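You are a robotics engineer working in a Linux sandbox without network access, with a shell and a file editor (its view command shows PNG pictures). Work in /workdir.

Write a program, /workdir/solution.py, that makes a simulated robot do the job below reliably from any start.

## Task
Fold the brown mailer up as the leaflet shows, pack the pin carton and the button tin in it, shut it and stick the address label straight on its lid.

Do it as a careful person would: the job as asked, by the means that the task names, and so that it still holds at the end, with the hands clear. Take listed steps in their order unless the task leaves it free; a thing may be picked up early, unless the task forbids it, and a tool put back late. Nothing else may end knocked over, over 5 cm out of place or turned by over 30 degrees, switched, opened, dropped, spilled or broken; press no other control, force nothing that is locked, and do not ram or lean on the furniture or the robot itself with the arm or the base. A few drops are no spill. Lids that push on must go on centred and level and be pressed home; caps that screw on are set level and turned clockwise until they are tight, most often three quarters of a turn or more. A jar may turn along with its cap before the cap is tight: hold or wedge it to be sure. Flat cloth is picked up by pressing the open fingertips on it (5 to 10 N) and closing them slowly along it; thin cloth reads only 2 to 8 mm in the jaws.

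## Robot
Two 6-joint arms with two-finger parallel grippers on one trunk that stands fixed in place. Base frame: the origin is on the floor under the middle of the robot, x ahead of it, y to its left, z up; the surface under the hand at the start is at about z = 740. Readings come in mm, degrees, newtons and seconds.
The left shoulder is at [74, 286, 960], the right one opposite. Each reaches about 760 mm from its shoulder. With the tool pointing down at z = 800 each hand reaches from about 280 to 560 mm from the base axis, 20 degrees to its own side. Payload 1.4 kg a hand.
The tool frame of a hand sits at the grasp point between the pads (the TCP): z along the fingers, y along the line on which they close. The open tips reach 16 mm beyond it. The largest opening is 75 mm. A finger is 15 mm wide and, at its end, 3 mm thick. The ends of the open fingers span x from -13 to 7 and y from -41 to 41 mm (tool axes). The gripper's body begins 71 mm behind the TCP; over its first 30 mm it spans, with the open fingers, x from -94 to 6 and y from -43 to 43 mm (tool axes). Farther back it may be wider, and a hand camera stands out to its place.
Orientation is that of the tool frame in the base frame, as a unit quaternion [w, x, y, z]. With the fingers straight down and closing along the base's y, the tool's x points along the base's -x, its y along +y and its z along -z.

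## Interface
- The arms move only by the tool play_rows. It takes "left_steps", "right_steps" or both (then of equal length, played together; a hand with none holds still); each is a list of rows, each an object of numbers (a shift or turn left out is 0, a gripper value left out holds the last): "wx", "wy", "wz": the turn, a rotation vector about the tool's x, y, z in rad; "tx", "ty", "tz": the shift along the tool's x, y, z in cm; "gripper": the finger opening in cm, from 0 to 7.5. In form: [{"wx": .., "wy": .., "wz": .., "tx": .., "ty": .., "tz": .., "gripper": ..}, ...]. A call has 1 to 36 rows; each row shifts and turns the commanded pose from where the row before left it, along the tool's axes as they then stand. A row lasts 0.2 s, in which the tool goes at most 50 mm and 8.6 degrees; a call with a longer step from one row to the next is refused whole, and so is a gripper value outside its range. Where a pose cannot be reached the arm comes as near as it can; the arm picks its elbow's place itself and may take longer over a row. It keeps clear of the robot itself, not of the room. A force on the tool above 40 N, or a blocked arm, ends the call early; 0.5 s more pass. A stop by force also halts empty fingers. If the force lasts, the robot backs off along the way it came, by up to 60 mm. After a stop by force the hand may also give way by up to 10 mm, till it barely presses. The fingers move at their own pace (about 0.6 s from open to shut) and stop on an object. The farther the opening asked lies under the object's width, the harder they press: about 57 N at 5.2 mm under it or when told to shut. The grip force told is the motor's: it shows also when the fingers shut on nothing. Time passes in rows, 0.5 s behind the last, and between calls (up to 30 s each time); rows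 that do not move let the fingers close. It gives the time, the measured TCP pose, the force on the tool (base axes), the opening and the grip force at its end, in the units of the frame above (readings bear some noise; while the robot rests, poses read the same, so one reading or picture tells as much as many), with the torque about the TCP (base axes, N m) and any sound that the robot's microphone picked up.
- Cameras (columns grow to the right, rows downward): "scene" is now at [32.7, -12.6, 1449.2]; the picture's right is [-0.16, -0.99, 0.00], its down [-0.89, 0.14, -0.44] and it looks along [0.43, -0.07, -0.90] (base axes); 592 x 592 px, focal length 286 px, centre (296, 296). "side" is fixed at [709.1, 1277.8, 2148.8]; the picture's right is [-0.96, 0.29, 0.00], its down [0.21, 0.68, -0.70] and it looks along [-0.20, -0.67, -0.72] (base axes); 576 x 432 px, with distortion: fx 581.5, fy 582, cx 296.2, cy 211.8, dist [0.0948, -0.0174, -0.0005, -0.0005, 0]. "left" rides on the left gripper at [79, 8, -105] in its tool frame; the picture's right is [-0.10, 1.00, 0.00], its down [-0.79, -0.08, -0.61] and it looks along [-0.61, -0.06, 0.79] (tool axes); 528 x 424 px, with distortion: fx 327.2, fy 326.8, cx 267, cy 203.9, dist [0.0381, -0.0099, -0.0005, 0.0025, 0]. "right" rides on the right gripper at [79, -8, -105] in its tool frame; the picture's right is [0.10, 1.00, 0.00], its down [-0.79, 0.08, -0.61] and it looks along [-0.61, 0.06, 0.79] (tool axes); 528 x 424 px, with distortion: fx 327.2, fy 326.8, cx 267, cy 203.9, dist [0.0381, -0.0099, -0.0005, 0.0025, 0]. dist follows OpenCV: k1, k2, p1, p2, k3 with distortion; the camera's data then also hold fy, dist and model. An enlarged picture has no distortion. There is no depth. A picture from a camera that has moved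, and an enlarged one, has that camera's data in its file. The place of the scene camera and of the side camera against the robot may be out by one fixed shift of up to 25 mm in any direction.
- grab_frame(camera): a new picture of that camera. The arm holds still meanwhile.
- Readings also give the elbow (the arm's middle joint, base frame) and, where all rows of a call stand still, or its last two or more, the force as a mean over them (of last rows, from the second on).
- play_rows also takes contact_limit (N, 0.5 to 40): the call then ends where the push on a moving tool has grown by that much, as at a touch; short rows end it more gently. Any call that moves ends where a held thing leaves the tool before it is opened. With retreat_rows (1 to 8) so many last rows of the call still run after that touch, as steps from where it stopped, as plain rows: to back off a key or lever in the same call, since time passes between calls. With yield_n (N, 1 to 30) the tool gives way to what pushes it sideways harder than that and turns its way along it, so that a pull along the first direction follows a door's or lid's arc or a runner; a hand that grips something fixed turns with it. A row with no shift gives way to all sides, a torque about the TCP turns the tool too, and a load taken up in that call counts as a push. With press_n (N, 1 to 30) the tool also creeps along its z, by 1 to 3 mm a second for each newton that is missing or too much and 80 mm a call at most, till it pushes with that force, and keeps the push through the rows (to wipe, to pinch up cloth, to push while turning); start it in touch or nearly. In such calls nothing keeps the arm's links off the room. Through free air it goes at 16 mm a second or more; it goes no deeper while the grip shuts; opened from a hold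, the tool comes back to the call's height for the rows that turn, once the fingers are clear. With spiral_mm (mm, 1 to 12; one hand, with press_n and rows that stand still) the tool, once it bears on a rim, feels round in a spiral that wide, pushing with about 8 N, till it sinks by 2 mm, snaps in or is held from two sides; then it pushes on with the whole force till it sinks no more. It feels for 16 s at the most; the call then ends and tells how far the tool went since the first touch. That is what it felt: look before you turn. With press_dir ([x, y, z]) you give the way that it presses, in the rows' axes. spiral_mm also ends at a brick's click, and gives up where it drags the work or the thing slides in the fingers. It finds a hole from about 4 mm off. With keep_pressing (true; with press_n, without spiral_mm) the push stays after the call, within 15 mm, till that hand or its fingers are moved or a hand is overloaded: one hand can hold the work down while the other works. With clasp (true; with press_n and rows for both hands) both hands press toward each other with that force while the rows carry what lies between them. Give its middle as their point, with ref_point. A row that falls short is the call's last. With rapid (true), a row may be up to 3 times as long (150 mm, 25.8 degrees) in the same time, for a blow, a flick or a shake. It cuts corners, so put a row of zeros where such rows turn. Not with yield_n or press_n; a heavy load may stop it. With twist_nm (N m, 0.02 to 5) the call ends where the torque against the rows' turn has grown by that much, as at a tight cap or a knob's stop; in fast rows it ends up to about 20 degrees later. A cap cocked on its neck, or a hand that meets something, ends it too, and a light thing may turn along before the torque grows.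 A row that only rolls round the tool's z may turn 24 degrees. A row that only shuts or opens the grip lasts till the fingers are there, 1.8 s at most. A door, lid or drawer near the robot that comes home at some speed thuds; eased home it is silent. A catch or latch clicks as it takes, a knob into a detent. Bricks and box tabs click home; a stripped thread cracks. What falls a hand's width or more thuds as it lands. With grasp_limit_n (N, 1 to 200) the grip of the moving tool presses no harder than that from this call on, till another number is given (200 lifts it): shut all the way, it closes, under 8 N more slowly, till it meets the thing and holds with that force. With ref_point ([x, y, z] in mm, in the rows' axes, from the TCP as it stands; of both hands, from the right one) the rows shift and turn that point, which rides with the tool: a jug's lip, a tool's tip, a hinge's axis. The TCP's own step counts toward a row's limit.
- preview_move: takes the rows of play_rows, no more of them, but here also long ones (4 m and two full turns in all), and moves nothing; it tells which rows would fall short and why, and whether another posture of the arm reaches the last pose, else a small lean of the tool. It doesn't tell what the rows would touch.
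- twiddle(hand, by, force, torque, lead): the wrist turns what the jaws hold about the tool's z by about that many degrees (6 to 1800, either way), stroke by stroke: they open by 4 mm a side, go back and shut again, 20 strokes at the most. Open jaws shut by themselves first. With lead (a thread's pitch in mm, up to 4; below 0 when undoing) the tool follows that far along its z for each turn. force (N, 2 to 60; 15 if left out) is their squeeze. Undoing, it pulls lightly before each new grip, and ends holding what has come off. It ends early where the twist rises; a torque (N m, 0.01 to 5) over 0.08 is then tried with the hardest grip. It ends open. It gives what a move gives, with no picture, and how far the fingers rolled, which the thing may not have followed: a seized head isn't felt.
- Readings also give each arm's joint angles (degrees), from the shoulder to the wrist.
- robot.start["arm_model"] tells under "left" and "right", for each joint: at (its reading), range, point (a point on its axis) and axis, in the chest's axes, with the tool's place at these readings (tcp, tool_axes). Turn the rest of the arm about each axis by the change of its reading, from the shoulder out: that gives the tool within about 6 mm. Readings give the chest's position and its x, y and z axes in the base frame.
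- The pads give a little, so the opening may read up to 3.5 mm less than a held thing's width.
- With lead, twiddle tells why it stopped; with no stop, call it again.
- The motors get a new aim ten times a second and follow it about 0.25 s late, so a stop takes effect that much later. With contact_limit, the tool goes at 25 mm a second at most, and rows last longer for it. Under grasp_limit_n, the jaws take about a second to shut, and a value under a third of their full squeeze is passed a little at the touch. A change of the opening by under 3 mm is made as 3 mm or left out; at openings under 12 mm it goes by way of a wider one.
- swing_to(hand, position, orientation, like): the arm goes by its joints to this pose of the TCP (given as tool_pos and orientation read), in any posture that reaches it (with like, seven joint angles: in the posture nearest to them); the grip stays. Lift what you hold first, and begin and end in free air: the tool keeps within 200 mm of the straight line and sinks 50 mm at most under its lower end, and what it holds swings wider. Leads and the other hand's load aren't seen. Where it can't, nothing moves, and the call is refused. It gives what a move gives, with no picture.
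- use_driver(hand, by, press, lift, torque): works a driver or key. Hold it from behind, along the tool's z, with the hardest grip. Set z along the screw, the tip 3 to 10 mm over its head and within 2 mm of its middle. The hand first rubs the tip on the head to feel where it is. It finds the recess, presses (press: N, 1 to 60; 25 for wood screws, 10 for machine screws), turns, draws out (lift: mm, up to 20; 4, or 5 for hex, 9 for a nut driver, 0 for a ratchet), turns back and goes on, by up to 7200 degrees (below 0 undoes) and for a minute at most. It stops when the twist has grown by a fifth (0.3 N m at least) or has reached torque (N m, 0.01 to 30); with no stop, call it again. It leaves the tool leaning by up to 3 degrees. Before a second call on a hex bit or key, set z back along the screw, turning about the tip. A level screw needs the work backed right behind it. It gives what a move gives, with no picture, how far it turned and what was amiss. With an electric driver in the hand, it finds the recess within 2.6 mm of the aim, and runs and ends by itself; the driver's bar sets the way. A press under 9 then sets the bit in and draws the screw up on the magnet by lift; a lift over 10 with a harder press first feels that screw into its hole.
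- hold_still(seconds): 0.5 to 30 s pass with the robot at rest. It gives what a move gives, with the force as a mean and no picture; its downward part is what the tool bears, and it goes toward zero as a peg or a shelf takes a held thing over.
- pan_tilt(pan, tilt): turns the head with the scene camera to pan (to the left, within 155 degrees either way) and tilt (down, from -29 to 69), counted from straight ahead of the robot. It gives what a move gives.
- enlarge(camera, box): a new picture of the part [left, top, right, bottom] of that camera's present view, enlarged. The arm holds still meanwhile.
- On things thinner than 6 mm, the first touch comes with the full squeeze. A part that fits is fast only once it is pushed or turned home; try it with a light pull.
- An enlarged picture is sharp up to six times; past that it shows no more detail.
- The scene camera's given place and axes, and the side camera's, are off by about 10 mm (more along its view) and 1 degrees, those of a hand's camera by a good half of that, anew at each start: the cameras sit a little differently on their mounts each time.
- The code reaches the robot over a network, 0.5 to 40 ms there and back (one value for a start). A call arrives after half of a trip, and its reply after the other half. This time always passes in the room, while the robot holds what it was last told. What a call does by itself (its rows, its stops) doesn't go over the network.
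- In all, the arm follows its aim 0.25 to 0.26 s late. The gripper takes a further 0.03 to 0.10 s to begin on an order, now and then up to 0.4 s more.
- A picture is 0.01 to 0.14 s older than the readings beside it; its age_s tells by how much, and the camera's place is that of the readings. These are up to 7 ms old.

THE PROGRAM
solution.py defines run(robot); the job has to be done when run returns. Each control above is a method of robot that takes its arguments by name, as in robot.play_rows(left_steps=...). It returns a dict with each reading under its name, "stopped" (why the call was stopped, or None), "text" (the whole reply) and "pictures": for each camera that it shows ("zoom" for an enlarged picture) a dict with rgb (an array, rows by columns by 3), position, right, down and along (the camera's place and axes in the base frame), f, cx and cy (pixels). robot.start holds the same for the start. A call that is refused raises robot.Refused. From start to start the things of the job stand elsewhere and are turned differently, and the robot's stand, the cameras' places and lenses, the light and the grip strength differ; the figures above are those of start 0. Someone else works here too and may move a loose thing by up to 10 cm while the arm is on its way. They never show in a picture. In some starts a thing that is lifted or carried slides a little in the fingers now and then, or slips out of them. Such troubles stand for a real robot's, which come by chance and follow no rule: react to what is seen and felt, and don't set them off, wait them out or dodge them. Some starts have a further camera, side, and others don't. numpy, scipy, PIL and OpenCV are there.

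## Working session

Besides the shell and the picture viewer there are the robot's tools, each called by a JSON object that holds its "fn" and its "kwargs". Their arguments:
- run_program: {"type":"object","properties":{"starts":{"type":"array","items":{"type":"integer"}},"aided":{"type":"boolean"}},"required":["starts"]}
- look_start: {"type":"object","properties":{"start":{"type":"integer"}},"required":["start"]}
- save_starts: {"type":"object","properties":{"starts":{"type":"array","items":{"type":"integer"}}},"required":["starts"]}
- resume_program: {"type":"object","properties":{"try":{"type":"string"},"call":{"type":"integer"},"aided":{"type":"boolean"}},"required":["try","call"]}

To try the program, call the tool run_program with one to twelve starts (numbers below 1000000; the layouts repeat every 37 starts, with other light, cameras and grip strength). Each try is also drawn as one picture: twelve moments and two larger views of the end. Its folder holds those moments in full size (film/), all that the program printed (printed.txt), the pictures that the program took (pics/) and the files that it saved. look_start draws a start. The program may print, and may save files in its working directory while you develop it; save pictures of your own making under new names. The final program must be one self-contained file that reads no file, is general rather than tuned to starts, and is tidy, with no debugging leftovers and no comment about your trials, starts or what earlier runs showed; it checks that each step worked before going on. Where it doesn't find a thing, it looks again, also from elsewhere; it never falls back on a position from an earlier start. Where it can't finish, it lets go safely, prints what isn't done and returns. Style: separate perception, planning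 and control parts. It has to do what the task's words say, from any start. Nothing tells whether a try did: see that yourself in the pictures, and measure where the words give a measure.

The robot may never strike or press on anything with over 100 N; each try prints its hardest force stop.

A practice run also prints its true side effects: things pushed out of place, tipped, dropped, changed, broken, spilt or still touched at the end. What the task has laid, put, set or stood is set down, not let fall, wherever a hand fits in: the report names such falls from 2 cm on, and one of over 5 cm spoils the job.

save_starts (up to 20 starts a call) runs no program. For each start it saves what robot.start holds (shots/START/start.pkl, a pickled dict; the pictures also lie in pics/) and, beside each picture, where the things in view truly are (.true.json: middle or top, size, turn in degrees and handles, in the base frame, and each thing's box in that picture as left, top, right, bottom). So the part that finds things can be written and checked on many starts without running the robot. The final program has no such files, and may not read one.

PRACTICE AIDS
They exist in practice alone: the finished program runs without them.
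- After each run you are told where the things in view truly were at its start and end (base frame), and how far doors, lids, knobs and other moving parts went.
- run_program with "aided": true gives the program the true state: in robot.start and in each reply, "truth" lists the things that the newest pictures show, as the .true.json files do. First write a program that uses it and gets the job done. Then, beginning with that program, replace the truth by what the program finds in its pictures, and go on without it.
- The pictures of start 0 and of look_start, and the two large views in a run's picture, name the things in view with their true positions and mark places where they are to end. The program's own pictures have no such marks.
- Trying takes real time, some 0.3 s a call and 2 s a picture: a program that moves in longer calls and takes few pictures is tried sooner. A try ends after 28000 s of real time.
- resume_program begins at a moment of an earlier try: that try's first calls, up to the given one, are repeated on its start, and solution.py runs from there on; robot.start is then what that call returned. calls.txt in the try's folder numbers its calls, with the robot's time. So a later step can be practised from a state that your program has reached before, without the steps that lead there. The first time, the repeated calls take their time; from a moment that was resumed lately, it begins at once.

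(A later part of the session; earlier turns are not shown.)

```bash
cd /workdir && cat src/d_plan.py
```

```text
# =========================================================================== planning: room and reach

Step = namedtuple("Step", "pose opening pace wait squeeze force foot exact shape",
                  defaults=(15, 0, 200, None, TIP, False, None))
Step.__doc__ = """A tool pose, reached at pace (mm a row) and kept for wait (s).

The tool exerts force with its point foot; shape is the mailer as it then is.
"""
Plan = namedtuple("Plan", "arm stroke helper hold")
Option = namedtuple("Option", "arm stroke balls score")
Lead = namedtuple("Lead", "arm spot poses balls merit")


class Stroke:
    """What one hand does, against the mailer's base: it comes to the first step, works, and leaves."""

    def __init__(self, work, leave, footing=(), touches=(), merit=0):
        self.work, self.leave, self.touches, self.merit = work, leave, touches, merit
        self.steps = work + leave
        self.footing = np.reshape(footing, (-1, 3))
        self.poses = np.array([step.pose for step in self.steps])
        self.openings = np.array([step.opening for step in self.steps], float)
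        self.forces = np.array([0 if step.force is None else norm(step.force) for step in self.steps])

    @cached_property
    def swept(self):
        """Points above the table through which the mailer's corners go."""
        corners = np.reshape([step.shape.own_corners for step in self.work if step.shape], (-1, 3))
        return corners[corners[:, 2] > 20]

    def room(self, balls, mailer):
        """Least room between an arm's balls at each step and those panels that they are not to touch."""
        shapes, least, touched = [step.shape or mailer for step in self.steps], 500, among(self.touches)
        for shape in set(shapes):
            room = shape.distances(balls[[each is shape for each in shapes]]) - Arm.RADII[:balls.shape[1]]
            room[touched | shape.flat, :, Arm.FINGERS] = least
            least = min(least, room.min())
        return least


def roomy(strokes, mailer, least=2):
    """Those strokes in which the hand keeps clear of the mailer; more room is a merit."""
    kept = []
    for stroke in strokes:
        room = stroke.room(Arm.hand_balls(stroke.poses, stroke.openings), mailer)
        if room >= least:
            stroke.merit += 2 * min(room, 10) + min(room, 22)
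            kept.append(stroke)
    return kept


def clearance(balls, solids):
    """For each row of an arm's balls, the room between them and the nearest solid."""
    return np.min([(solid.distance(balls) - Arm.RADII).min(1) for solid in solids], 0)


def apart(balls, others, part=Arm.WHOLE):
    """For each row of an arm's balls, the room between them and the other arm."""
    balls, others, radii = balls[..., part, :], others[..., part, :], Arm.RADII[part]
    squares = (balls ** 2).sum(-1)[..., None] + (others ** 2).sum(-1)[..., None, :] - 2 * balls @ others.swapaxes(-1, -2)
    return (np.sqrt(np.abs(squares)) - radii[:, None] - radii).min((-1, -2))


def height(balls, part):
    return (balls[:, part, 2] - Arm.RADII[part]).min(1) - TABLE


def sweep(arm, start, end, mm=40, degrees=7):
    """Rows of a straight move in joint space."""
    T = linkage(np.linspace(start, end, 21), arm.side)[0]
    far, angle = gap(T[:-1], T[1:])
    count = int(max(1, np.ceil(20 * max(far.max() / mm, angle.max() / degrees))))
    return np.linspace(start, end, count + 1)[1:]


def open_route(lengths, is_open):
    """The legs of the shortest route from node 0 to node 1; only legs that come into question are tested."""
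    tested = set()
    for _ in range(600):
        cost, before = dijkstra(lengths, indices=1, return_predecessors=True)
        if not np.isfinite(cost[0]):
            break
        legs = [(0, before[0])]
        while legs[-1][1] != 1:
            legs.append((legs[-1][1], before[legs[-1][1]]))
        for a, b in legs:
            if (a, b) not in tested and not is_open(a, b):
                lengths[a, b] = lengths[b, a] = 0
                break
            tested.add((a, b))
        else:
            return legs
    return None


class Planner:
    """Chooses hands, strokes, ways through free air, and places for the mailer."""

    HANDY = np.array([430, 0, -90])  # the place of the mailer that suits both hands best

    def __init__(self, world, arms):
        self.world, self.arms = world, arms
        self.random = np.random.default_rng(0)
        self.busy = set()  # the arms that hold or press on something
        self.whim = 0  # how much merit may be given up for doing a thing in another way

    def other(self, arm):
        return next(each for each in self.arms if each is not arm)

    def room(self, balls, spare=(), force=0):
        """Room of an arm's balls from the robot's body, from the arm itself and from the things beside the mailer.

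        For each newton of force the arm is aimed a millimetre off, and the robot keeps that aim clear of its body.
        """
        things = [solid for name, solid in self.world.things.items() if name not in spare]
        own = norm(balls[:, Arm.HAND, None] - balls[:, None, Arm.UPPER]) - Arm.RADII[Arm.HAND, None] - 66
        return np.min([clearance(balls, things) - 6, clearance(balls, BODY) - 3 - force, own.min((1, 2))], 0)

    def path(self, arm, goal, opening, load=None):
        """Rows that take an arm through free air to the joint readings goal; load holds points of what it carries."""
        others, mailer = self.other(arm).standing, self.world.mailer

        def room(rows):
            balls = arm.balls(rows, opening)
            rooms = [self.room(balls), apart(balls, others) - 10, height(balls, Arm.WHOLE)]
            if mailer:
                rooms.append(clearance(balls, [mailer]))
            if load is not None:
                carried = np.array([apply(T, load) for T in arm.pose_at(rows)])
                rooms += [solid.distance(carried).min(1) for solid in (mailer, *self.world.things.values())]
            return np.array(rooms), balls[:, 0]

        ends, tips = room(np.array([arm.aim, goal]))
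        if ends[1, 1] < 0:
            raise Trouble(f"the {self.other(arm).hand} arm is in the way")

        def free(rows, least):
            left, tip = room(rows)
            return (left >= np.minimum(least, (ends[:, None] - 3 + 0.1 * norm(tip[:, None] - tips)).min(2))).all(0)

        if free(sweep(arm, arm.aim, goal, 15, 5), 25).all():
            return sweep(arm, arm.aim, goal)
        for least, count in ((25, 40), (18, 150), (10, 300)):
            stations = self.stations(arm, goal, count)
            nodes = np.vstack([arm.aim, goal, stations[free(stations, least)]])
            lengths = norm((nodes[:, None] - nodes) * [3, 3, 3, 1.5, 1.5, 1]) ** 1.15 + 0.2
            route = open_route(lengths, lambda a, b: free(sweep(arm, nodes[a], nodes[b], 15, 5), least).all())
            if route:
                return np.vstack([sweep(arm, nodes[a], nodes[b]) for a, b in route])
        raise Trouble(f"no free way for the {arm.hand} arm")

    def stations(self, arm, goal, count):
        """Postures by way of which an arm may go to goal."""
        ends = np.array([arm.aim, goal])
        between_ends = arm.aim + self.random.uniform(0, 1, (count, 1)) * (goal - arm.aim)
        raised = frame(self.random.uniform([-130, -150, 0], [100, 150, 220], (count, 3))) @ arm.pose_at(between_ends)
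        withdrawn = [frame(up * EZ) @ T @ frame(-back * EZ) for T in arm.pose_at(ends)
                     for up, back in ((40, 0), (100, 0), (180, 0), (0, 50), (0, 110), (70, 70))]
        rows, slack = arm.reach(np.vstack([raised, withdrawn]))
        nearby = (ends + self.random.normal(0, 0.25, (count // 2, 2, 6))).reshape(-1, 6)
        return np.vstack([rows[slack > 3], np.clip(nearby, LOW + 0.06, HIGH - 0.06), self.parked(arm)])

    @staticmethod
    def parked(arm):
        return arm.reach(frame([250, 440 * arm.side, 1010], attitude(15 * arm.side)))[0]

    def outlooks(self, arm, point, attitudes, distances):
        """Those postures in free air from which an arm's camera sees a point, and the way from the point to the camera."""
        poses = np.array([looking_at(point, R, distance) for R in attitudes for distance in distances])
        rows, slack = arm.reach(poses)
        balls, mailer = arm.balls(rows, 75), self.world.mailer
        room = np.minimum(self.room(balls), height(balls, Arm.WHOLE) - 70)
        if mailer:
            room = np.minimum(room, clearance(balls, [mailer]))
        if self.other(arm) in self.busy:
            room = np.minimum(room, apart(balls, self.other(arm).standing) - 10)
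        free = (slack > 5) & (room > 35)
        if not free.any():
            raise Trouble(f"the {arm.hand} camera cannot be brought to look")
        return rows[free], (poses[free] @ arm.mount)[:, :3, 3] - point

    def vantage(self, arm, aside=0):
        """The posture in which an arm's camera overlooks the mailer from the arm's own side."""
        corners = self.world.mailer.corners if self.world.mailer else np.array([[450, 0, TABLE]])
        middle = (corners.min(0) + corners.max(0)) / 2 - np.ptp(corners[:, 2]) / 8 * EZ
        attitudes = [attitude(-arm.side * heading, pitch) for heading in range(0, 111, 10) for pitch in range(5, 46, 5)]
        rows, ways = self.outlooks(arm, middle, attitudes, (360, 410, 460, 510))
        return rows[norm(ways - turn(EZ, -arm.side * (65 + aside)) @ [-330, 0, 350]).argmin()]

    def close_looks(self, arm, point, distances):
        """Postures from which an arm's camera sees a point, and for each how many degrees it looks off the vertical."""
        attitudes = [attitude(bearing(point - arm.shoulder) + heading, pitch, roll)
                     for heading, pitch, roll in product(range(-100, 101, 20), range(-36, 37, 12), range(-30, 31, 15))]
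        rows, ways = self.outlooks(arm, point, attitudes, distances)
        return rows, np.degrees(np.arccos(unit(ways)[:, 2]))

    def looks_down(self, arm, point, distances):
        """Two unlike postures from which an arm's camera sees a point from nearly straight above."""
        rows, slants = self.close_looks(arm, point, distances)
        first = rows[(slants + 4 * norm(rows - arm.aim)).argmin()]
        return first, rows[(slants - 12 * norm(rows - first)).argmin()]

    def round_trip(self, arm, point, count):
        """Postures as unlike each other as may be, from which an arm's camera sees a point."""
        rows, slants = self.close_looks(arm, point, (280, 380))
        chosen, rows = [rows[slants.argmin()]], rows[slants < 56]
        while len(chosen) < count:
            chosen.append(rows[norm(rows[:, None] - chosen).min(1).argmax()])
        trip, chosen = [chosen[0]], chosen[1:] + [self.vantage(arm)]
        while chosen:
            trip.append(chosen.pop(norm(chosen - trip[-1]).argmin()))
        return trip

    @staticmethod
    def slack(arm, stroke, bases):
        """Degrees that an arm keeps from its limits in a stroke, for each frame of the mailer's base."""
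        rows, slack = arm.reach(bases[:, None] @ stroke.poses, exact=False)
        jumps = np.abs(np.diff(rows, axis=1)).max((1, 2)) > 1.3
        return np.where(jumps, -1, slack.min(1))

    def try_stroke(self, arm, stroke, base, margin, spare=()):
        """The arm's balls through a stroke, or None if it would run into something."""
        if (self.world.on_table(apply(base, stroke.footing)) < 8 + margin).any():
            return None
        solids = BODY + [solid for name, solid in self.world.things.items() if name not in ITEMS]
        if any((solid.distance(apply(base, stroke.swept)) < 10).any() for solid in solids):
            return None
        balls = arm.balls(arm.reach(base @ stroke.poses, exact=False)[0], stroke.openings)
        if self.room(balls, spare, stroke.forces).min() < 6 + margin or height(balls, Arm.BEHIND_FINGERS).min() < 3:
            return None
        if height(balls, Arm.WHOLE).min() < -5:
            return None
        return balls if stroke.room(apply(inverse(base), balls), self.world.mailer) >= 1 else None

    def choose(self, strokes, holds, bases, margin=0, spare=(), arms=None):
        """The first of the bases at which one of the strokes can be done, and the best plan for it there.

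        The other hand does one of the holds meanwhile, unless that is None.
        """
        def ranked(options, arms=None):
            pairs = list(product(arms or self.arms, options))
            slack = np.array([self.slack(arm, stroke, bases) for arm, stroke in pairs]).reshape(-1, len(bases))
            merit = np.array([stroke.merit + self.random.uniform(0, self.whim) for _, stroke in pairs])[:, None]
            return pairs, np.where(slack > 2.5 + margin / 4, np.minimum(slack, 20) + merit, -np.inf)

        def fitting(pairs, scores, base):
            for i in np.argsort(-scores)[:np.isfinite(scores).sum()]:
                balls = self.try_stroke(*pairs[i], base, margin, spare)
                if balls is not None:
                    yield Option(*pairs[i], balls, scores[i])

        if not strokes or holds == []:
            return None, None
        pairs, scores = ranked(strokes, arms)
        indices = np.flatnonzero(np.isfinite(scores).any(0))
        bases, scores = bases[indices], scores[:, indices]
        helping, help_scores = ranked(holds) if holds and len(bases) else (None, None)
        for k, base in enumerate(bases):
            workers = list(islice(fitting(pairs, scores[:, k], base), 24 if holds else 1))
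            if workers and not holds:
                return indices[k], Plan(workers[0].arm, workers[0].stroke, None, None)
            plan = workers and self.team(workers, list(fitting(helping, help_scores[:, k], base)), 18 + margin / 2)
            if plan:
                return indices[k], plan
        return None, None

    @staticmethod
    def team(workers, helpers, least):
        """The best plan in which a working and a holding arm keep at least so far apart."""
        best, most = None, -np.inf
        held = np.reshape([each.balls[len(each.stroke.work) - 1] for each in helpers], (-1, 1, len(Arm.RADII), 3))
        for worker in workers:
            others = np.flatnonzero([each.arm is not worker.arm for each in helpers])
            for i, rough in zip(others, apart(worker.balls[::2], held[others], Arm.FEW).min(1)):
                score = worker.score + helpers[i].score
                if rough > least and score + min(rough, 40) > most:
                    room = apart(worker.balls, held[i]).min()
                    if room > least and score + min(room, 40) > most:
                        best, most = Plan(*worker[:2], *helpers[i][:2]), score + min(room, 40)
        return best

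    def here(self, strokes, holds=None, **options):
        return self.choose(strokes, holds, self.world.mailer.base[None], **options)[1]

    def slides(self):
        """Places to which the mailer can be slid, what it costs to get there, and the place before each."""
        mailer = self.world.mailer
        axes = [np.arange(250, 620, 20), np.arange(-320, 380, 20), np.arange(0, 360, 10.0)]
        places = np.stack(np.meshgrid(*axes, indexing="ij"), -1)
        index = np.arange(places.size // 3).reshape(places.shape[:3])
        places = places.reshape(-1, 3)
        start = (norm((places - mailer.place)[:, :2]) + abs(wrap(places[:, 2] - mailer.place[2]))).argmin()

        cell, corner = 4, np.array([-100, -800, 0])
        floor = np.stack(np.meshgrid(np.arange(300), np.arange(400), 0, indexing="ij"), -1)[:, :, 0] * cell + corner
        floor = floor + (TABLE + 5) * EZ
        free = np.min([solid.distance(floor) for solid in self.world.things.values()] + [norm(floor[..., :2]) - 60], 0)
        rim = np.vstack([apply(mailer.folded(name), np.vstack([hull, along_outline(hull, 30, 10)[0]]))
                         for name, hull in HULLS.items()])
        turned = rim @ turn(EZ, axes[2]).transpose(0, 2, 1)
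        spots = (places[::len(axes[2]), None, None, :2] + turned[..., :2]).reshape(len(places), -1, 2)
        cells = np.clip(np.round((spots - corner[:2]) / cell).astype(int), 0, [299, 399])
        room = free[cells[..., 0], cells[..., 1]].min(1)
        room = np.minimum(room, np.where(rim[:, 2] > 25, spots[..., 0] - 165, 500).min(1))
        support = np.minimum(self.world.on_table(places), self.world.on_table(spots.mean(1))) - 35
        room = np.minimum(room, support)
        toll = 1 + (np.maximum(30 - room, 0) / 8) ** 2 + 20 * np.maximum(4 - room, 0)

        sources, targets, costs = [], [], []
        for dx, dy, dyaw in product((-1, 0, 1), repeat=3):
            a = index[max(0, -dx):len(axes[0]) - max(0, dx), max(0, -dy):len(axes[1]) - max(0, dy)].ravel()
            b = np.roll(index, (-dx, -dy, -dyaw), (0, 1, 2)).ravel()[a]
            sources.append(a), targets.append(b)
            costs.append(norm(np.array([20 * dx, 20 * dy, 20 * dyaw])) * (toll[a] + toll[b]) / 2)
        graph = coo_matrix((np.concatenate(costs), (np.concatenate(sources), np.concatenate(targets))))
        cost, before = dijkstra(graph.tocsr(), indices=start, return_predecessors=True)
        corners = level_frame(places, 0)[:, :2] @ np.c_[HULLS["base"], np.ones(4)].T
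        steady = self.world.on_table(corners.transpose(0, 2, 1)).min(1) > 0
        return places, np.where(steady & (room > 10), cost, np.inf), before

    def route(self, strokes, holds=None, away=0, **options):
        """Places through which the mailer is slid, at least so far away, to where one of the strokes can be done."""
        places, cost, before = self.slides()
        cost = cost + 2 * np.hypot(norm(places[:, :2] - self.HANDY[:2]), 6 * wrap(places[:, 2] - self.HANDY[2]))
        cost[(norm((places - self.world.mailer.place)[:, :2]) < away) & (abs(wrap(places[:, 2] - self.world.mailer.place[2])) < away / 4)] = np.inf
        order = np.argsort(cost)[:min(3000, np.isfinite(cost).sum())]
        for margin, first in product((12, 4), range(0, len(order), 200)):
            chunk = order[first:first + 200]
            found, _ = self.choose(strokes, holds, level_frame(places[chunk], TABLE + CARD / 2), margin, **options)
            if found is not None:
                nodes = [chunk[found]]
                while before[nodes[-1]] >= 0:
                    nodes.append(before[nodes[-1]])
                route = np.vstack([self.world.mailer.place, places[nodes[-2::-1] or nodes]])
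                route[:, 2] = np.unwrap(route[:, 2], period=360)
                route[1:-1] = (route[:-2] + 2 * route[1:-1] + route[2:]) / 4
                return route
        return None

    def leads(self, arm, bases):
        """Ways in which a hand's shut fingertips can stay on a spot of the mailer while that goes through some frames.

        Fingers that are pushed at the wrong slant dig in like a chisel, so they have to yield upward all the way.
        """
        (mailer, spots), leads, back = firm_spots(self.world.mailer), [], np.linalg.inv(bases)[:, None]
        for spot, aside, pitch, roll in product(spots, (0, -35, 35, -70, 70), (7, 21, 34), (0, -22, 22)):
            points = bases[:, :3] @ np.r_[spot, 1]
            poses = tool_at(points, attitude(bearing(points - arm.shoulder) + aside, pitch, roll), lowest_corner(pitch))
            rows, slack = arm.reach(poses, exact=False)
            softness = arm.softness(rows, unit(np.gradient(points, axis=0)))
            count = leading((self.world.on_table(points) > 20) & (slack > 6) & (softness > 0.33))
            for above in (frame(4 * EZ) @ poses, hovering(poses)):
                if count > 1:
                    lifted, slack = arm.reach(above[:count], exact=False)
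                    balls = arm.balls(lifted, 0)
                    against = (back[:count, :, :3, :3] @ balls[..., None])[..., 0] + back[:count, :, :3, 3]
                    free = (mailer.distances(against) - Arm.RADII)[~mailer.flat].min((0, 2), initial=50) > 8
                    count = leading(free & (slack > 6) & (self.room(balls, force=12) > 8) & (height(balls, Arm.BEHIND_FINGERS) > 30))
            if count > 1:
                merit = min(softness[:count].min(), 1) + self.random.uniform(0, self.whim / 5)
                leads.append(Lead(arm, spot, poses[:count], arm.balls(rows[:count], 0), merit))
        return leads

    def tow(self, route):
        """How one hand leads the mailer as far as it can along a route, and where that ends."""
        bases, best, score = level_frame(route, TABLE + CARD / 2), (None, None), 2
        for arm, grip in product(self.arms, handles(self.world.mailer)):
            slack = self.slack(arm, grip, bases)
            count = leading([self.try_stroke(arm, grip, base, 0) is not None for base in bases[:leading(slack > 3)]])
            if count > 1 and count + min(slack[:count].min(), 20) / 40 > score:
                score = count + min(slack[:count].min(), 20) / 40
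                best = Plan(arm, towing(grip, inverse(bases[0]) @ bases[:count]), None, None), route[count - 1]
        return best

    def drag(self, route):
        """How both hands slide the mailer as far as they can along a route, as a stroke for each, and where that ends."""
        def worth(pair, count):
            return count + min(norm(pair[0].spot - pair[1].spot), 300) / 80 + pair[0].merit + pair[1].merit

        bases, best, score = level_frame(route, TABLE + CARD / 2), None, 0
        pairs = [(pair, min(len(lead.poses) for lead in pair)) for pair in product(*(self.leads(arm, bases) for arm in self.arms))
                 if norm(pair[0].spot - pair[1].spot) > 115]
        for pair, most in sorted(pairs, key=lambda each: -worth(*each)):
            if worth(pair, most) + 0.5 <= score:
                break
            room = apart(pair[0].balls[:most], pair[1].balls[:most])
            count = leading(room > 35 + self.whim)
            if count > 1 and worth(pair, count) + min(room[:count].min() / 200, 0.5) > score:
                best, score = (pair, count), worth(pair, count) + min(room[:count].min() / 200, 0.5)
        if best is None:
            raise Trouble("the mailer cannot be slid")
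        pair, count = best
        return {lead.arm: dragging(inverse(bases[0]) @ lead.poses[:count]) for lead in pair}, route[count - 1]

    def fetch(self, name):
        """A plan that slides an item to where it is easier to pick up, and the shift that it makes."""
        world, item = self.world, self.world.things[name]
        rim = apply(item.T, np.vstack([item.outline, along_outline(item.outline, 20)[0]]))

        def room(shift):
            points = rim + shift
            rooms = [solid.distance(points).min() for each, solid in world.things.items() if each != name]
            return min(rooms + [world.mailer.distance(points).min(), world.on_table(points.mean(0)) - 10])

        def cost(shift):
            far = norm((item.T[:3, 3] + shift - self.arms[0].shoulder)[:2])
            return abs(far - 390) + 0.3 * norm(shift) + 2 * max(0, 50 - room(shift))

        shifts = [length * turn(EZ, angle)[:, 0] for length in (40, 80, 120, 160) for angle in range(0, 360, 20)]
        for shift in sorted(shifts, key=cost):
            if all(room(shift * share) > min(12, room(0 * shift) - 1) for share in np.linspace(0.1, 1, 10)):
                plan = self.here(item_slides(world.mailer, item, shift), spare=[name])
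                if plan:
                    return plan, shift
        raise Trouble(f"the {name} is out of reach")
```

```bash
cd /workdir && head -c 29000 src/e_strokes.py
```

```text
# =========================================================================== planning: the strokes

# Where along its crease, and how far out, a flat flap has a free edge.
EDGES = {"front": list(product((-65, -35, 35, 65), [57.6])), "back": [(-102, 55.5), (102, 55.5)]}
# Where along its crease and how far out a raised flap can be pinched, with the hand's heading and pitch.
EAR_GRIPS = [(x, 38, heading, pitch) for x, heading in ((-124, 0), (124, 180)) for pitch in (46, 50, 53)]
GRIPS = {"front": [(x, 32 + pitch / 5, heading, pitch) for x, heading, pitch in product((-52, -30, 0, 30, 52), (0, 180), (0, 22, 35, 45))] + EAR_GRIPS,
         "back": list(product((-112, 112), [122], (0, 180), (10, 28, 45))),
         **dict.fromkeys(("innerL", "innerR"), list(product([0], [32], (0, 180), (0, 25, 45))))}


def sprung_back(degrees):
    """What a crease keeps of a fold at which it was held for some seconds."""
    return max(0, 0.62 * (degrees - 14))


def lowest_corner(pitch, y=0.0):
    """Point of a fingertip that touches first."""
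    return TIP + [np.clip(pitch, -6.5, 6.5), y, 0]


def over_flap(degrees, radius, x=0.0):
    """Point of a crease's frame that lies on the flap when it is folded that far."""
    return np.array([x, radius * cosd(degrees), radius * sind(degrees)])


def presses(mailer, within, force=18):
    """Ways to hold the mailer down with the fingertips; it turns the less the nearer to its middle they are."""
    spots = mirrored([(50, -15), (50, 15), (128, -25), (128, 0), (128, 25), (180, 0)]) + [(0, y) for y in (-70, 0, 80, 150)]
    blank, strokes = Mailer(mailer.place), []
    for (x, y), heading, pitch in product(spots, range(0, 360, 20), (8, 22, 36)):
        R, tip = attitude(heading, pitch), lowest_corner(pitch)
        if abs(x) < within and blank.distances(np.array([x, y, 0]))[mailer.flat].min() <= 0:
            def at(z, pace, back=0):
                return Step(tool_at(np.array([x, y, z]) - back * R[:, 2], R, tip), 0, pace, shape=mailer)
            above, on = at(25, 25, 50), at(1, 5)
            strokes.append(Stroke([above, at(14, 20), on, on._replace(force=-force * EZ, foot=tip)],
                                  [on, at(12, 8), above], [x, y, 0], (), -np.hypot(x, y) / 3))
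    return roomy(strokes, mailer, 6)


def side_grips(mailer, held=None):
    """Ways to hold the mailer by a finished side wall, in another shape if that is given."""
    strokes, held = [], held or mailer
    for (letter, x), heading, pitch in product((("L", -89.9), ("R", 89.9)), (90, -90), (0, 15, 28, 40)):
        if mailer.side_is_home(letter) and mailer["tuck"] < 25:
            R = attitude(heading, pitch)
            above, on = (tool_at(np.array([x, -10, 34]) - back * R[:, 2], R) for back in (85, 0))
            tipped = held.folded("base") @ on
            foot = apply(inverse(tipped), [93.3 * np.sign(held["heel"]), 0, 0])
            strokes.append(Stroke([Step(above, 36), Step(on, 36, exact=True), Step(on, 0, wait=0.2),
                                   Step(tipped, 0, force=-4 * EZ, foot=foot, shape=held)],
                                  [Step(on, 0), Step(on, 36, wait=0.2), Step(above, 36)], (), side_panels(letter), 10))
    return roomy(strokes, mailer)


def rim_presses(mailer):
    """Ways to hold the mailer down by the top of a side wall, clear of the lid's wings."""
    strokes = []
    for (letter, x), heading, pitch, lean in product((("L", -89), ("R", 89)), (90, -90), (0, 15, 30, 42), (17, 23)):
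        R = turn(EY, lean * np.sign(x)) @ attitude(heading, pitch)
        above, near, on = (Step(tool_at(np.array([x, -18, z]) - back * R[:, 2], R, lowest_corner(pitch)), 0)
                           for z, back in ((70, 60), (66, 0), (60, 0)))
        work = [above, near._replace(exact=True), on._replace(pace=3), on._replace(pace=5, force=-10 * EZ)]
        strokes.append(Stroke(work, [on._replace(pace=5), near, above], [x, -18, 0], side_panels(letter), -lean))
    return roomy(strokes, mailer.but(lid=60), 1)


def with_holds(mailer, strokes, within=150):
    """The strokes, and the ways in which the other hand can hold the mailer without meeting what they fold."""
    def room(step, shape):
        balls, moved = Arm.hand_balls(step.pose[None], step.opening)[0], gap(shape.frames, mailer.frames)[1] > 0.01
        return np.min(shape.distances(balls)[moved] - Arm.RADII[:len(balls)], initial=500)

    shapes = {step.shape for stroke in strokes[:1] for step in stroke.steps if step.shape}
    holds = side_grips(mailer) + presses(mailer, within)
    return strokes, [hold for hold in holds if all(room(hold.work[-1], shape) > 8 for shape in shapes)]


def firm_spots(mailer):
    """The mailer with its low sides pressed flat, and the points at which it can then be pressed on."""
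    low = [name for letter in "LR" if mailer.slope("inner" + letter) < 16 for name in side_panels(letter)[:3]]
    mailer = mailer.but(**dict.fromkeys(low, 0))
    half = [(62, 0), (122, 0), (182, 0), (115, -80), (115, 80), (45, -80), (45, 100), (100, 170), (40, 235)]
    spots = np.c_[mirrored(half), np.ones(2 * len(half))]
    return mailer, spots[mailer.distances(spots)[mailer.flat].min(0) < 2]


def hovering(poses):
    return frame(25 * EZ) @ poses @ frame(-50 * EZ)


def dragging(poses, force=9):
    """The stroke of one of two hands that slide the mailer; all but the last three steps of its leave are the slide."""
    def at(pose, pull=0):
        return Step(pose, 0, 5 + 6 * np.any(pull), force=force * (TABLE_FRICTION * pull - EZ), foot=lowest_corner(90))
    pulls = unit(np.gradient(poses[:, :3] @ np.r_[TIP, 1], axis=0))
    work = [Step(hovering(poses[0]), 0), Step(frame(14 * EZ) @ poses[0], 0, 20), Step(poses[0], 0, 5), at(poses[0])]
    slide = [at(pose, pull) for pose, pull in zip(poses, pulls)] + [at(poses[-1])]
    return Stroke(work, slide + [Step(frame(6 * EZ) @ poses[-1], 0, 8), Step(hovering(poses[-1]), 0, 25)])


def lid_holds(mailer):
    """Ways to hold the shut mailer under two fingertips."""
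    strokes = []
    for heading, pitch in product(range(0, 360, 20), (7, 22, 36)):
        above, near, on = (Step(tool_at(z * EZ, attitude(heading, pitch), lowest_corner(pitch)), 64, pace)
                           for z, pace in ((115, 15), (68, 15), (58, 4)))
        strokes.append(Stroke([above, near, on, on._replace(force=-7 * EZ)], [on, above], (), ["lid"]))
    return strokes


def handles(mailer):
    """Ways in which one hand can take hold of the mailer to move it."""
    if mailer["lid"] > 85:
        return lid_holds(mailer)
    return wall_holds(mailer, mailer.but(front=max(mailer["front"], 86))) if mailer["front"] > 60 else []


def towing(grip, moves):
    """The stroke of a hand that takes hold of the mailer and leads it through some moves."""
    held = grip.work[-1]._replace(pace=10)
    poses = moves @ held.pose
    if held.opening:
        pulls = TABLE_FRICTION * norm(held.force) * unit(np.gradient(poses[:, :3, 3], axis=0))
        tow = [held._replace(pose=pose, force=held.force + pull) for pose, pull in zip(poses, pulls)]
    else:
        tow = [held._replace(pose=frame(1.5 * EZ) @ pose, force=None) for pose in poses]
    return Stroke(grip.work + tow, [step._replace(pose=moves[-1] @ step.pose) for step in grip.leave])


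def lifts(mailer, name, tops=(58, 50, 42, 34)):
    """Ways to raise a low flap: one fingertip stands at its crease, the other takes its edge, and the hand rolls."""
    C, now = mailer.crease(name), max(mailer[name], 0)
    if name == "back":
        tops = [min(68, 74 - now)]  # with a low back wall the lid's weight would tip the mailer
    else:
        tops = [top for top in tops if sprung_back(now + top) > now + 3]
    strokes = []
    for (x, length), heading, pitch, top in product(EDGES[name], (0, 180), (0, 10, 18), tops):
        span, inner = length * cosd(now) + 2, -cosd(heading) / 2
        if name == "back" and x * inner > 0:
            x += np.sign(x) * 0.6 * now  # a finger widens upward, and must not meet the lid

        def at(roll, z, opening, y=-3):
            R = turn(EX, roll) @ attitude(heading, pitch)
            return C @ tool_at(np.array([x, y, z]), R, lowest_corner(pitch, inner * opening))

        def rolled(roll, press, squeeze, wait=0, share=1):
            return Step(at(roll, 1.4, span), span - 12, 6, wait, squeeze, -press * C[:3, :3] @ [0, 0.1, 1],
                        lowest_corner(pitch, inner * span * share), shape=mailer.but(**{name: now + roll + 3}))
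        wide, loose, kept = span + 9, min(75, span + 16), mailer.but(**{name: sprung_back(now + top + 4)})
        work = [Step(at(-2.8, 60, wide, -6), wide), Step(at(-2.8, 6, wide, -6), wide, 20, exact=True),
                Step(at(-2.8, 1, wide, -6), wide, 3), rolled(-2.8, 20, 14, 0, 0.7)._replace(opening=wide),
                rolled(-2.8, 20, 14, 0.6, 0.7), rolled(0, 18, 14), rolled(3, 17, 14), rolled(min(top - 5, 28), 17, 14),
                rolled((top + min(top, 28)) / 2, 17, 8), rolled(top, 16, 8, 7)]
        rest = max(0, kept[name] - now - 3)
        leave = [rolled(rest, 12, 8), rolled(rest, 4, 200, 0.6)._replace(opening=loose, pose=at(rest, 1.4, loose)),
                 Step(at(rest, 25, loose), loose, 8, shape=kept), Step(at(0, 75, loose), loose, 20, shape=kept)]
        if name == "back":  # a pat on the side wall, in case the mailer has tipped onto its lid
            leave += [Step(at(0, z, 0, -40), 0, pace, shape=kept) for z, pace in ((70, 20), (0, 9), (10, 4), (70, 20))]
        strokes.append(Stroke(work, leave, apply(C, [x, -3, 0]), hanging_on(name), top - pitch / 2))
    return roomy(strokes, mailer)


def front_folds(mailer, tops=(59, 52, 45)):
    """Ways to fold the half raised front wall over: upright fingers shut on it, and the hand rolls."""
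    C, strokes = mailer.crease("front"), []
    for x, heading, pitch, top in product((-60, -25, 25, 60), (0, 180), (0, 12, 24), tops):
        def at(roll, z, opening, y=0, **options):
            tip = lowest_corner(pitch, -cosd(heading) * opening / 2)
            return Step(C @ frame(x * EX, turn(EX, roll)) @ tool_at(np.array([0, y, z]), attitude(heading, pitch), tip), opening, **options)

        def rolled(roll, **options):
            press = np.interp(roll, [0, 45, 59], [1, 3, 7])
            return at(roll, 15, 0, force=-press * EZ, shape=mailer.but(front=90 + roll), **options)
        wide, kept = min(75, 58 * cosd(mailer["front"]) + 24), mailer.but(front=sprung_back(90 + top))
        work = [at(0, 75, wide, -10), at(0, 15, wide, -10, exact=True), at(0, 15, 0, pace=3, wait=0.4, shape=mailer.but(front=90)),
                rolled(top / 2), rolled(top, wait=9)]
        leave = [rolled(top / 2), rolled(0), at(0, 15, 34, -8, shape=kept, wait=0.4), at(0, 75, 34, -8, shape=kept)]
        strokes.append(Stroke(work, leave, apply(C, [x, -3, 0]), hanging_on("front"), 2 * top - pitch / 4))
    return roomy(strokes, mailer)


def pats(mailer):
    """Ways to set the base of a mailer that has tipped onto its lid down again."""
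    level, strokes = mailer.but(rear=0), []
    for x, heading, pitch in product((-175, 175), range(0, 360, 30), (8, 25)):
        high, low = (Step(tool_at(np.array([x, 12, z]), attitude(heading, pitch), lowest_corner(pitch)), 0, 8, shape=level) for z in (75, 0))
        strokes.append(Stroke([high, low._replace(wait=1.5)], [high], [x, 12, 0]))
    return roomy(strokes, mailer, 6)


def gripped(mailer, name):
    """The mailer once a flap is between shut fingers, which cannot lie as low as the flap can."""
    return mailer.but(**{name: mailer[name] + max(0, 33 - mailer.slope(name))})


def pinches(mailer, name, course, way_back, wait=0, press=0):
    """Ways to take a flap by its faces and to lead the mailer through the shapes of a course and of the way back."""
    first = gripped(mailer, name)
    under = 57 * sind(first[name] - mailer[name]) + np.interp(first.slope(name), [33, 70], [7, 12]) + 2 * abs(mailer["heel"])
    nearest = ((under + 3) * cosd(first.slope(name)) + 1 - first.crease(name)[2, 3]) / sind(first.slope(name))
    reach = 120 if any(abs(mailer[each]) > 15 for each in hanging_on(name)[1:] if "ear" in each) else 140
    strokes = []
    for x, radius, heading, pitch in (grip for grip in GRIPS[name] if abs(grip[0]) < reach):
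        radius = max(radius, nearest + 7 * sind(pitch))

        def at(shape, opening, back=0, **options):
            angle = shape[name]
            R = turn(EX, angle - 90) @ attitude(heading, pitch)
            spot = over_flap(angle, radius, x) + over_flap(angle + 90, max(0, opening / 2 - under)) - back * R[:, 2]
            return Step(shape.crease(name) @ tool_at(spot, R), opening, shape=shape, **options)
        work = [at(first, under + 16, 70)._replace(shape=mailer), at(first, under + 16, exact=True), at(first, 0, wait=0.2)]
        work += [at(shape, 0, force=-press * EZ if press else None) for shape in course]
        work[-1] = work[-1]._replace(wait=wait)
        if course[-1]["heel"]:
            work[-1] = work[-1]._replace(foot=apply(inverse(work[-1].pose), [93.3 * np.sign(course[-1]["heel"]), -54, 0]))
        leave = [at(shape, 0) for shape in way_back]
        leave += [leave[-1]._replace(opening=26, wait=0.2), leave[-1]._replace(opening=30, pose=leave[-1].pose @ frame(-70 * EZ))]
        strokes.append(Stroke(work, leave, (), hanging_on(name) if abs(x) > 90 else [name]))
    return roomy(strokes, mailer)


def wall_pushes(mailer, name, top):
    """Ways to push a lifted wall over with the shut fingertips; the back wall is at first pushed by a wing.

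    To stay upright a wall has to be pressed well past the angle at which its ears meet the side walls.
    """
    now, kept = mailer[name], min(max(sprung_back(top), mailer[name] + 6), 88)
    rising = np.r_[np.arange(now, min(top, 136), 14), [angle for angle in (137, 144) if angle < top], top]
    angles = np.r_[rising, np.arange(min(top - 12, 137), kept, -14), kept]
    shapes, C, last = [mailer.but(**{name: angle}) for angle in angles], mailer.crease(name), len(rising) - 1
    normals = np.array([C[:3, :3] @ over_flap(angle + 90, 1) for angle in angles])
    forces = np.outer(np.interp(angles, [134, 144, 152], [0, 11, 21]), -EZ)
    over, strokes = np.interp(angles, [92, 134], [0, 1]), []
    ends = (-40, 40) if name == "back" else (-68, -24, 24, 68)
    for end, heading, lean, twist in product(ends, range(0, 360, 15), (45, 58, 72), range(0, 360, 30)):
        start = np.array([110 * np.sign(end), 124] if name == "back" else [end, 47])
        spots = [apply(C, over_flap(angle, out, x)) for angle, (x, out) in
                 zip(angles, start + np.outer(over, [end, 47] - start))]
        R = attitude(heading, lean + over * (14 - lean)) @ turn(EZ, twist)
        if normals[0] @ R[0, :, 2] < -0.52:
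            continue
        depths = [sunk(tool_at(spot, each), shape, hanging_on(name)) for spot, each, shape in zip(spots, R, shapes)]

        def at(i, off=0, back=0, **options):
            spot = spots[i] - (depths[i] + off) * normals[i] - back * R[i, :, 2]
            force = forces[i] + (angles[i] > now and not off) * normals[i] * 90 / norm(spots[i][1:] - C[1:3, 3])
            return Step(tool_at(spot, R[i]), 0, 10, force=force, shape=shapes[i], **options)
        if max(depths) < 17:
            work = [at(0, 8, 55), at(0, 8, exact=True)] + [at(i) for i in range(last)] + [at(last, wait=7)]
            leave = [at(i) for i in range(last + 1, len(angles) - 1)] + [at(-1, 8), at(-1, 14, 55)]
            strokes.append(Stroke(work, leave, apply(C, [end, 0, 0]), hanging_on(name), -max(depths)))
    return with_holds(mailer, roomy(strokes, mailer, 6), 200 if name == "back" else 150)


def sunk(pose, mailer, names):
    """How far the shut fingers at a pose have to be drawn back to lie outside some panels."""
    balls, radii, panels = Arm.hand_balls(pose[None], 0)[0, Arm.FINGERS], Arm.RADII[Arm.FINGERS], among(names)
    sides = mailer.planes[:-1, panels]
    under = (sides[..., :3] @ balls.T + sides[..., 3:]).max(0) < radii
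    faces = mailer.planes[-1, panels]
    return np.max(faces[:, :3] @ balls.T + faces[:, 3:] + radii + CARD / 2, where=under, initial=0)


def wall_holds(mailer, held):
    """Ways to hold the mailer in a shape by a finished side wall, or else by its front wall."""
    kept = mailer.but(front=max(mailer["front"], 86))
    return side_grips(mailer, held) + pinches(mailer, "front", mailer.towards(held, 2), [kept], press=5)


def back_settings(mailer):
    """Ways to stand the back wall so that its ears lie low and its wings still let the inner walls pass."""
    upright = mailer.but(back=88 - mailer["lid"] / 2)
    return with_holds(mailer, pinches(mailer, "back", [upright], [upright], 2), 200)


def side_lifts(mailer, letter):
    """Ways to draw an outer wall up by its inner wall, which the other hand tips off the table."""
    outer, inner, far = "outer" + letter, "inner" + letter, "outer" + "LR".replace(letter, "")
    held = mailer.but(front=91, heel=8 if letter == "L" else -8, **{far: max(mailer[far], 8)})
    up, kept = (held.but(**{outer: angle, "top" + letter: min(held["top" + letter], 4), inner: 4}) for angle in (90, sprung_back(90)))
    strokes = pinches(held, inner, gripped(held, inner).towards(up, 8), up.towards(kept, 3), 3)
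    return strokes, wall_holds(mailer, held)


def pushes(mailer, name, top, spot, wait, arch=0, firm=0):
    """Ways to push a flap over with the shut fingertips at a spot (along its crease, out).

    Midway they rise by arch, and push by firm (N) harder than the crease's spring asks.
    """
    folded, kept = mailer.but(**{name: top}), mailer.but(**{name: sprung_back(top) - top / 14})
    shapes, last = [mailer] + mailer.towards(folded, 8) + folded.towards(kept, 3), 8
    creases, angles = np.array([shape.crease(name) for shape in shapes]), np.array([shape[name] for shape in shapes])
    normals = np.array([C[:3, :3] @ over_flap(angle + 90, 1) for C, angle in zip(creases, angles)])
    rests = [max(angles[0], sprung_back(angle)) for angle in np.maximum.accumulate(angles)]
    forces = normals * CREASE_SPRING * crease_length(name) * np.maximum(angles - rests, 0)[:, None] / spot[1]
    forces[:last] += normals[:last] * firm * np.interp(angles[:last], [0, 50, top], [0.6, 1, 0])[:, None]
    points = np.array([apply(C, over_flap(angle, spot[1], spot[0])) for C, angle in zip(creases, angles)])
    points[:last, 2] += arch * np.interp(angles[:last], [0, 30, 60, 130], [0, 0.7, 1, 0])
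    shares, strokes = (angles - angles[0]) / (top - angles[0]), []
    for heading, lean, swing, twist in product(range(0, 360, 18), (25, 40, 55), (0, 30, 55), range(0, 360, 40)):
        R = turn(creases[0, :3, 0], swing * shares) @ attitude(heading, lean) @ turn(EZ, twist)
        facing = np.einsum("nij,ni->nj", R, normals)

        def at(i, off=0, rise=0, **options):
            force, off = forces[i] * (not off), off + CARD / 2 + np.abs(facing[i]) @ [6.5, 3, 0]
            pose = tool_at(points[i] - off * normals[i] + rise * (EZ - R[i, :, 2]) / 2, R[i])
            return Step(pose, 0, force=force, shape=shapes[i], **options)
        if facing[0, 2] > -0.4 and facing[last, 2] > 0:
            work = [at(0, 20, 70), at(0, 20, exact=True)] + [at(i) for i in range(last)] + [at(last, wait=wait)]
            leave = [at(i) for i in range(last + 1, len(shapes) - 1)] + [at(-1, 7), at(-1, 9, 70)]
            strokes.append(Stroke(work, leave, (), hanging_on(name), top / 2 - swing / 10))
    return roomy(strokes, mailer, 6)


def ear_pushes(mailer, name):
    """Ways to turn an ear in, wholly or by half. Pushed high up, it would bend its wall in and jam on the card below."""
    def low(step):
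        balls, radii = Arm.hand_balls(step.pose[None], 0)[0, Arm.FINGERS], Arm.RADII[Arm.FINGERS]
        return (step.shape.distances(balls)[among([name])][0] > radii)[balls[:, 2] > 34].all()
    spot = (-12 * np.sign(mailer.crease(name)[2, 0]), 37)
    strokes = [stroke for top in (145, 90) if top > mailer[name] + 60 for stroke in pushes(mailer, name, top, spot, top / 24, 7)]
    return with_holds(mailer, [stroke for stroke in strokes
                               if all(low(step) for step in stroke.work if 5 < step.shape[name] < 50)])


def roll_overs(mailer, letter):
    """Ways to roll a raised side over the ears and to press it home, while the other hand keeps the front upright.

    The leading fingertip rides on the inner wall; the trailing one comes to lie outside the outer wall.
    """
    holds, mailer = wall_holds(mailer, mailer.but(front=91)), mailer.but(front=91)
    side, (outer, top, inner) = 1 if letter == "R" else -1, side_panels(letter)[:3]
    now, curl = mailer[outer], mailer[top] + mailer[inner]

    def riding(upright, curled, roll, off=CARD / 2, out=190):
        more = max(0, curled - curl)
        bend = min(90, mailer[top] + 0.7 * more)
        shape = mailer.but(**{outer: upright, top: bend, inner: curl + more - bend})
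        x, _, z = apply(shape.folded(inner), [side * out, 0, -off]) * [side, 1, 1]
        opening = (4 - (x - 93.3) * sind(upright) + z * cosd(upright)) / sind(upright + roll)
        return x, z, roll, np.clip(opening, 45, 70), shape

    def scooping(upright, radius, roll, off):
        _, x, z = over_flap(upright, radius) + over_flap(upright - 90, off) + over_flap(180 - roll, 75)
        return 93.3 + x, z, roll, 75, mailer.but(**{outer: upright})

    if curl < 78:
        way = [riding(now, 0, 40, 40, 225), riding(now, 0, 40, 18), riding(now + 8, curl + 22, 40),
               riding(75, curl + 22, 40), riding(90, curl + 28, 38), riding(90, max(80, curl + 28), 33)]
    else:
        roll = np.clip(90 - now, 30, 55)
        way = [scooping(now, 115, roll, 8), scooping(now, 36, roll, 7), scooping(72, 46, 38, 1), scooping(90, 44, 38, 2)]
    way.append(riding(90, max(115, curl + 10), 20, out=196))
    way += [(x, z, 0, opening, mailer.but(**{outer: 90, top: 90, inner: angle}))
            for x, z, opening, angle in ((62, 26, 35, 52), (63, 8, 33, 66))]
    home, strokes = mailer.but(**{outer: 90, top: 90, inner: 90}), []
    for pitch in (26, 34, 42):
        def at(x, z, roll, opening, shape=home, press=0, **options):
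            R = attitude(90, pitch, side * roll)
            tip = lowest_corner(pitch, side * opening / 2)
            return Step(tool_at(np.array([side * x, -4, z]), R, tip), opening, force=-press * EZ, foot=tip, shape=shape,
                        **options)
        work = [at(*way[0]), at(*way[1], exact=True)] + [at(*row, pace=8) for row in way[2:-1]] + [at(*way[-1], pace=8, wait=3)]
        work.append(at(86.9, 12, 0, 6, pace=5, wait=0.2))
        for snug in (8, 8.5, 7.5):  # sliding down the double wall draws the tabs into their slots
            work += [at(81.9, 12, 0, 16, wait=0.2), at(81.9, 16, 0, 16), at(89.9 - snug / 2, 16, 0, snug, wait=0.2),
                     at(89.9 - snug / 2, 14, 0, snug, press=27, pace=8), at(89.9 - snug / 2, 6, 0, snug)]
        leave = [at(79.9, 10, 0, 20, wait=0.2), at(58, 16, 0, 60), at(52, 85, 0, 75)]
        strokes.append(Stroke(work, leave, [side * 85, 0, 0], side_panels(letter)))
    return roomy(strokes, mailer), holds


def wing_folds(mailer, letter):
    """Ways to lay a wing flat on the lid: one fingertip leads it round, the other stays behind the lid, and they shut.

    A crease that is still stiff is first broken in by turning the wing between the fingers.
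    """
    name, side = "wing" + letter, 1 if letter == "R" else -1
    soft, broken, over, flat, kept = (mailer.but(**{name: angle}) for angle in (max(mailer[name], 16), 44, 120, 171, 103))
    strokes = []
    for pitch, y in ((34, 178), (42, 172), (50, 165), (58, 158), (64, 144), (70, 146)):
        R = turn(EX, -90) @ attitude(90 + 90 * side, pitch)

        def astride(shape, panel, spot, opening, back=0, **options):
            point = (np.array(spot) + 82.3 * EX) * [side, 1, 1] - back * R[:, 2]
            return Step(shape.folded(panel) @ tool_at(point, R, TIP - 5 * EX), opening, shape=shape, **options)

        def pinching(shape, opening, back=0, **options):
            return astride(shape, name, (26, 168, 0), opening, back, **options)

        def at(shape, off=0, back=0, **options):
            angle, early = shape[name], np.interp(shape[name], [60, 130], [1, 0])
            _, x, z = over_flap(angle, 24 + 11 * early) + over_flap(angle - 90, off + CARD / 2) - max(0, 4 * cosd(angle)) * EZ
            behind = max(np.interp(angle, [100, 125], [13, CARD / 2]) + off / 3, 14 - z)
            return astride(shape, "lid", (x, y + (167 - y) * early, (z - behind) / 2), z + behind, back, **options)
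        work = [at(soft, 18, 60), at(soft, 18, exact=True), at(soft, pace=5)]
        if mailer[name] < soft[name]:
            work[:0] = [pinching(mailer, 30, 70), pinching(mailer, 30, exact=True), pinching(mailer, 0, wait=0.4),
                        pinching(broken, 0, wait=1), pinching(soft, 0), pinching(soft, 24, wait=0.4), pinching(soft, 24, 60)]
        work += [at(shape, pace=5, force=shape.folded(name)[:3, 2] * np.interp(shape[name], [50, 120, 140], [3, 1.8, 0]))
                 for shape in soft.towards(over, 6) + over.towards(flat, 2)]
        work.append(at(flat, wait=6)._replace(opening=0))
        leave = [at(shape, pace=8) for shape in flat.towards(kept, 4)] + [at(kept, 8), at(kept, 12, 60)]
        strokes.append(Stroke(work, leave, (), [name, "lid", "tuck"]))
    return roomy(strokes, mailer)


def tuck_folds(mailer, top):
    """Ways to push the tuck flap over while the other hand keeps the lid upright, holding it together with a wing."""
    def room(hold, angle):
        balls = Arm.hand_balls(hold.poses, hold.openings)
        return (mailer.but(tuck=angle).distances(balls)[among(["tuck"])] - Arm.RADII[:balls.shape[1]]).min()
    firm = 5.5 if mailer["tuck"] < 15 else 2.5
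    strokes = [stroke for x in (-45, 45) for stroke in pushes(mailer, "tuck", top, (x, 37), 7, firm=firm)]
    holds = wing_folds(mailer, "L") + wing_folds(mailer, "R")
    return strokes, [hold for hold in holds if min(room(hold, angle) for angle in (0, 35, 70)) > 1]


def tuck_ins(mailer):
    """Ways to lower the lid astride its front crease; the leading fingertip guides the tuck flap behind the front wall.

    The trailing fingertip first loads the lid's spring, so that the lid does not give way when the flap is bent.
    """
    lid, tuck, strokes = mailer["lid"], mailer["tuck"], []
    for heading, pitch, slant in product((0, 180), (10, 25, 40, 50), (8, 18)):
        def step(shape, spot, finger, opening, roll=0, pace=5, **options):
            tip = lowest_corner(pitch, -finger * cosd(heading) * opening / 2)
            R = turn(EX, roll) @ attitude(heading, pitch)
            return Step(tool_at(spot + 10 * cosd(heading) * EX, R, tip), opening, pace, foot=tip, shape=shape, **options)

        def lowering(lid, tuck=tuck, out=199, off=0, up=0, roll=0, push=0, **options):
            shape = mailer.but(lid=lid, tuck=tuck)
            spot = apply(shape.folded("lid"), [0, out, -CARD / 2 - off]) + up * EZ
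            return step(shape, spot, -1, 75, roll, 7, force=push * shape.folded("lid")[:3, 2], **options)

        def guiding(lid, tuck, radius, **options):
            shape, roll = mailer.but(lid=lid, tuck=tuck), np.interp(tuck, [60, 100], [0, slant])
            spot = apply(shape.folded("tuck"), [0, 216.6 + radius, -CARD / 2])
            force = shape.folded("tuck")[:3, 2] * (tuck - mailer["tuck"]) / 18 + shape.folded("lid")[:3, 2] * 2
            opening = min(75, (radius * sind(tuck) + CARD) / cosd(lid - roll))
            return step(shape, spot, 1, opening, roll, 4, force=force, **options)._replace(foot=TIP)
        work = [lowering(lid, off=8, up=60), lowering(lid, off=8, exact=True)]
        work += [lowering(angle, push=1.3) for angle in np.linspace(lid, 52, 4)]
        work += [guiding(54, angle, 38) for angle in np.linspace(tuck, 104, 4)]
        work += [guiding(55, 112, 35, wait=0.6), guiding(63, 112, 30), guiding(71, 110, 23, wait=0.6)]
        work += [lowering(71, 104, 186, roll=slant / 2, push=1.5, wait=0.4), lowering(91, 88, 194, push=3),
                 lowering(91, 88, 194, push=8, wait=4)]
        leave = [lowering(91, 88, 194), lowering(91, 88, 194, up=70)]
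        strokes.append(Stroke(work, leave, [0, -30, 0], ["lid", "tuck"], slant / 2))
    return roomy(strokes, mailer), rim_presses(mailer)


def lid_presses(mailer):
    """Ways to press the lid home."""
    shut, strokes = mailer.but(lid=91, tuck=89), []
    for heading, pitch in product(range(0, 360, 30), (10, 25)):
        def at(shape, up=0, **options):
            spot = apply(shape.folded("lid"), [0, 200, -CARD / 2]) + up * EZ
            return Step(tool_at(spot, attitude(heading, pitch), lowest_corner(pitch)), 0, 6, shape=shape, **options)
        work = [at(mailer, 60), at(mailer, 10)] + [at(shape) for shape in mailer.towards(shut, 3)]
      
```

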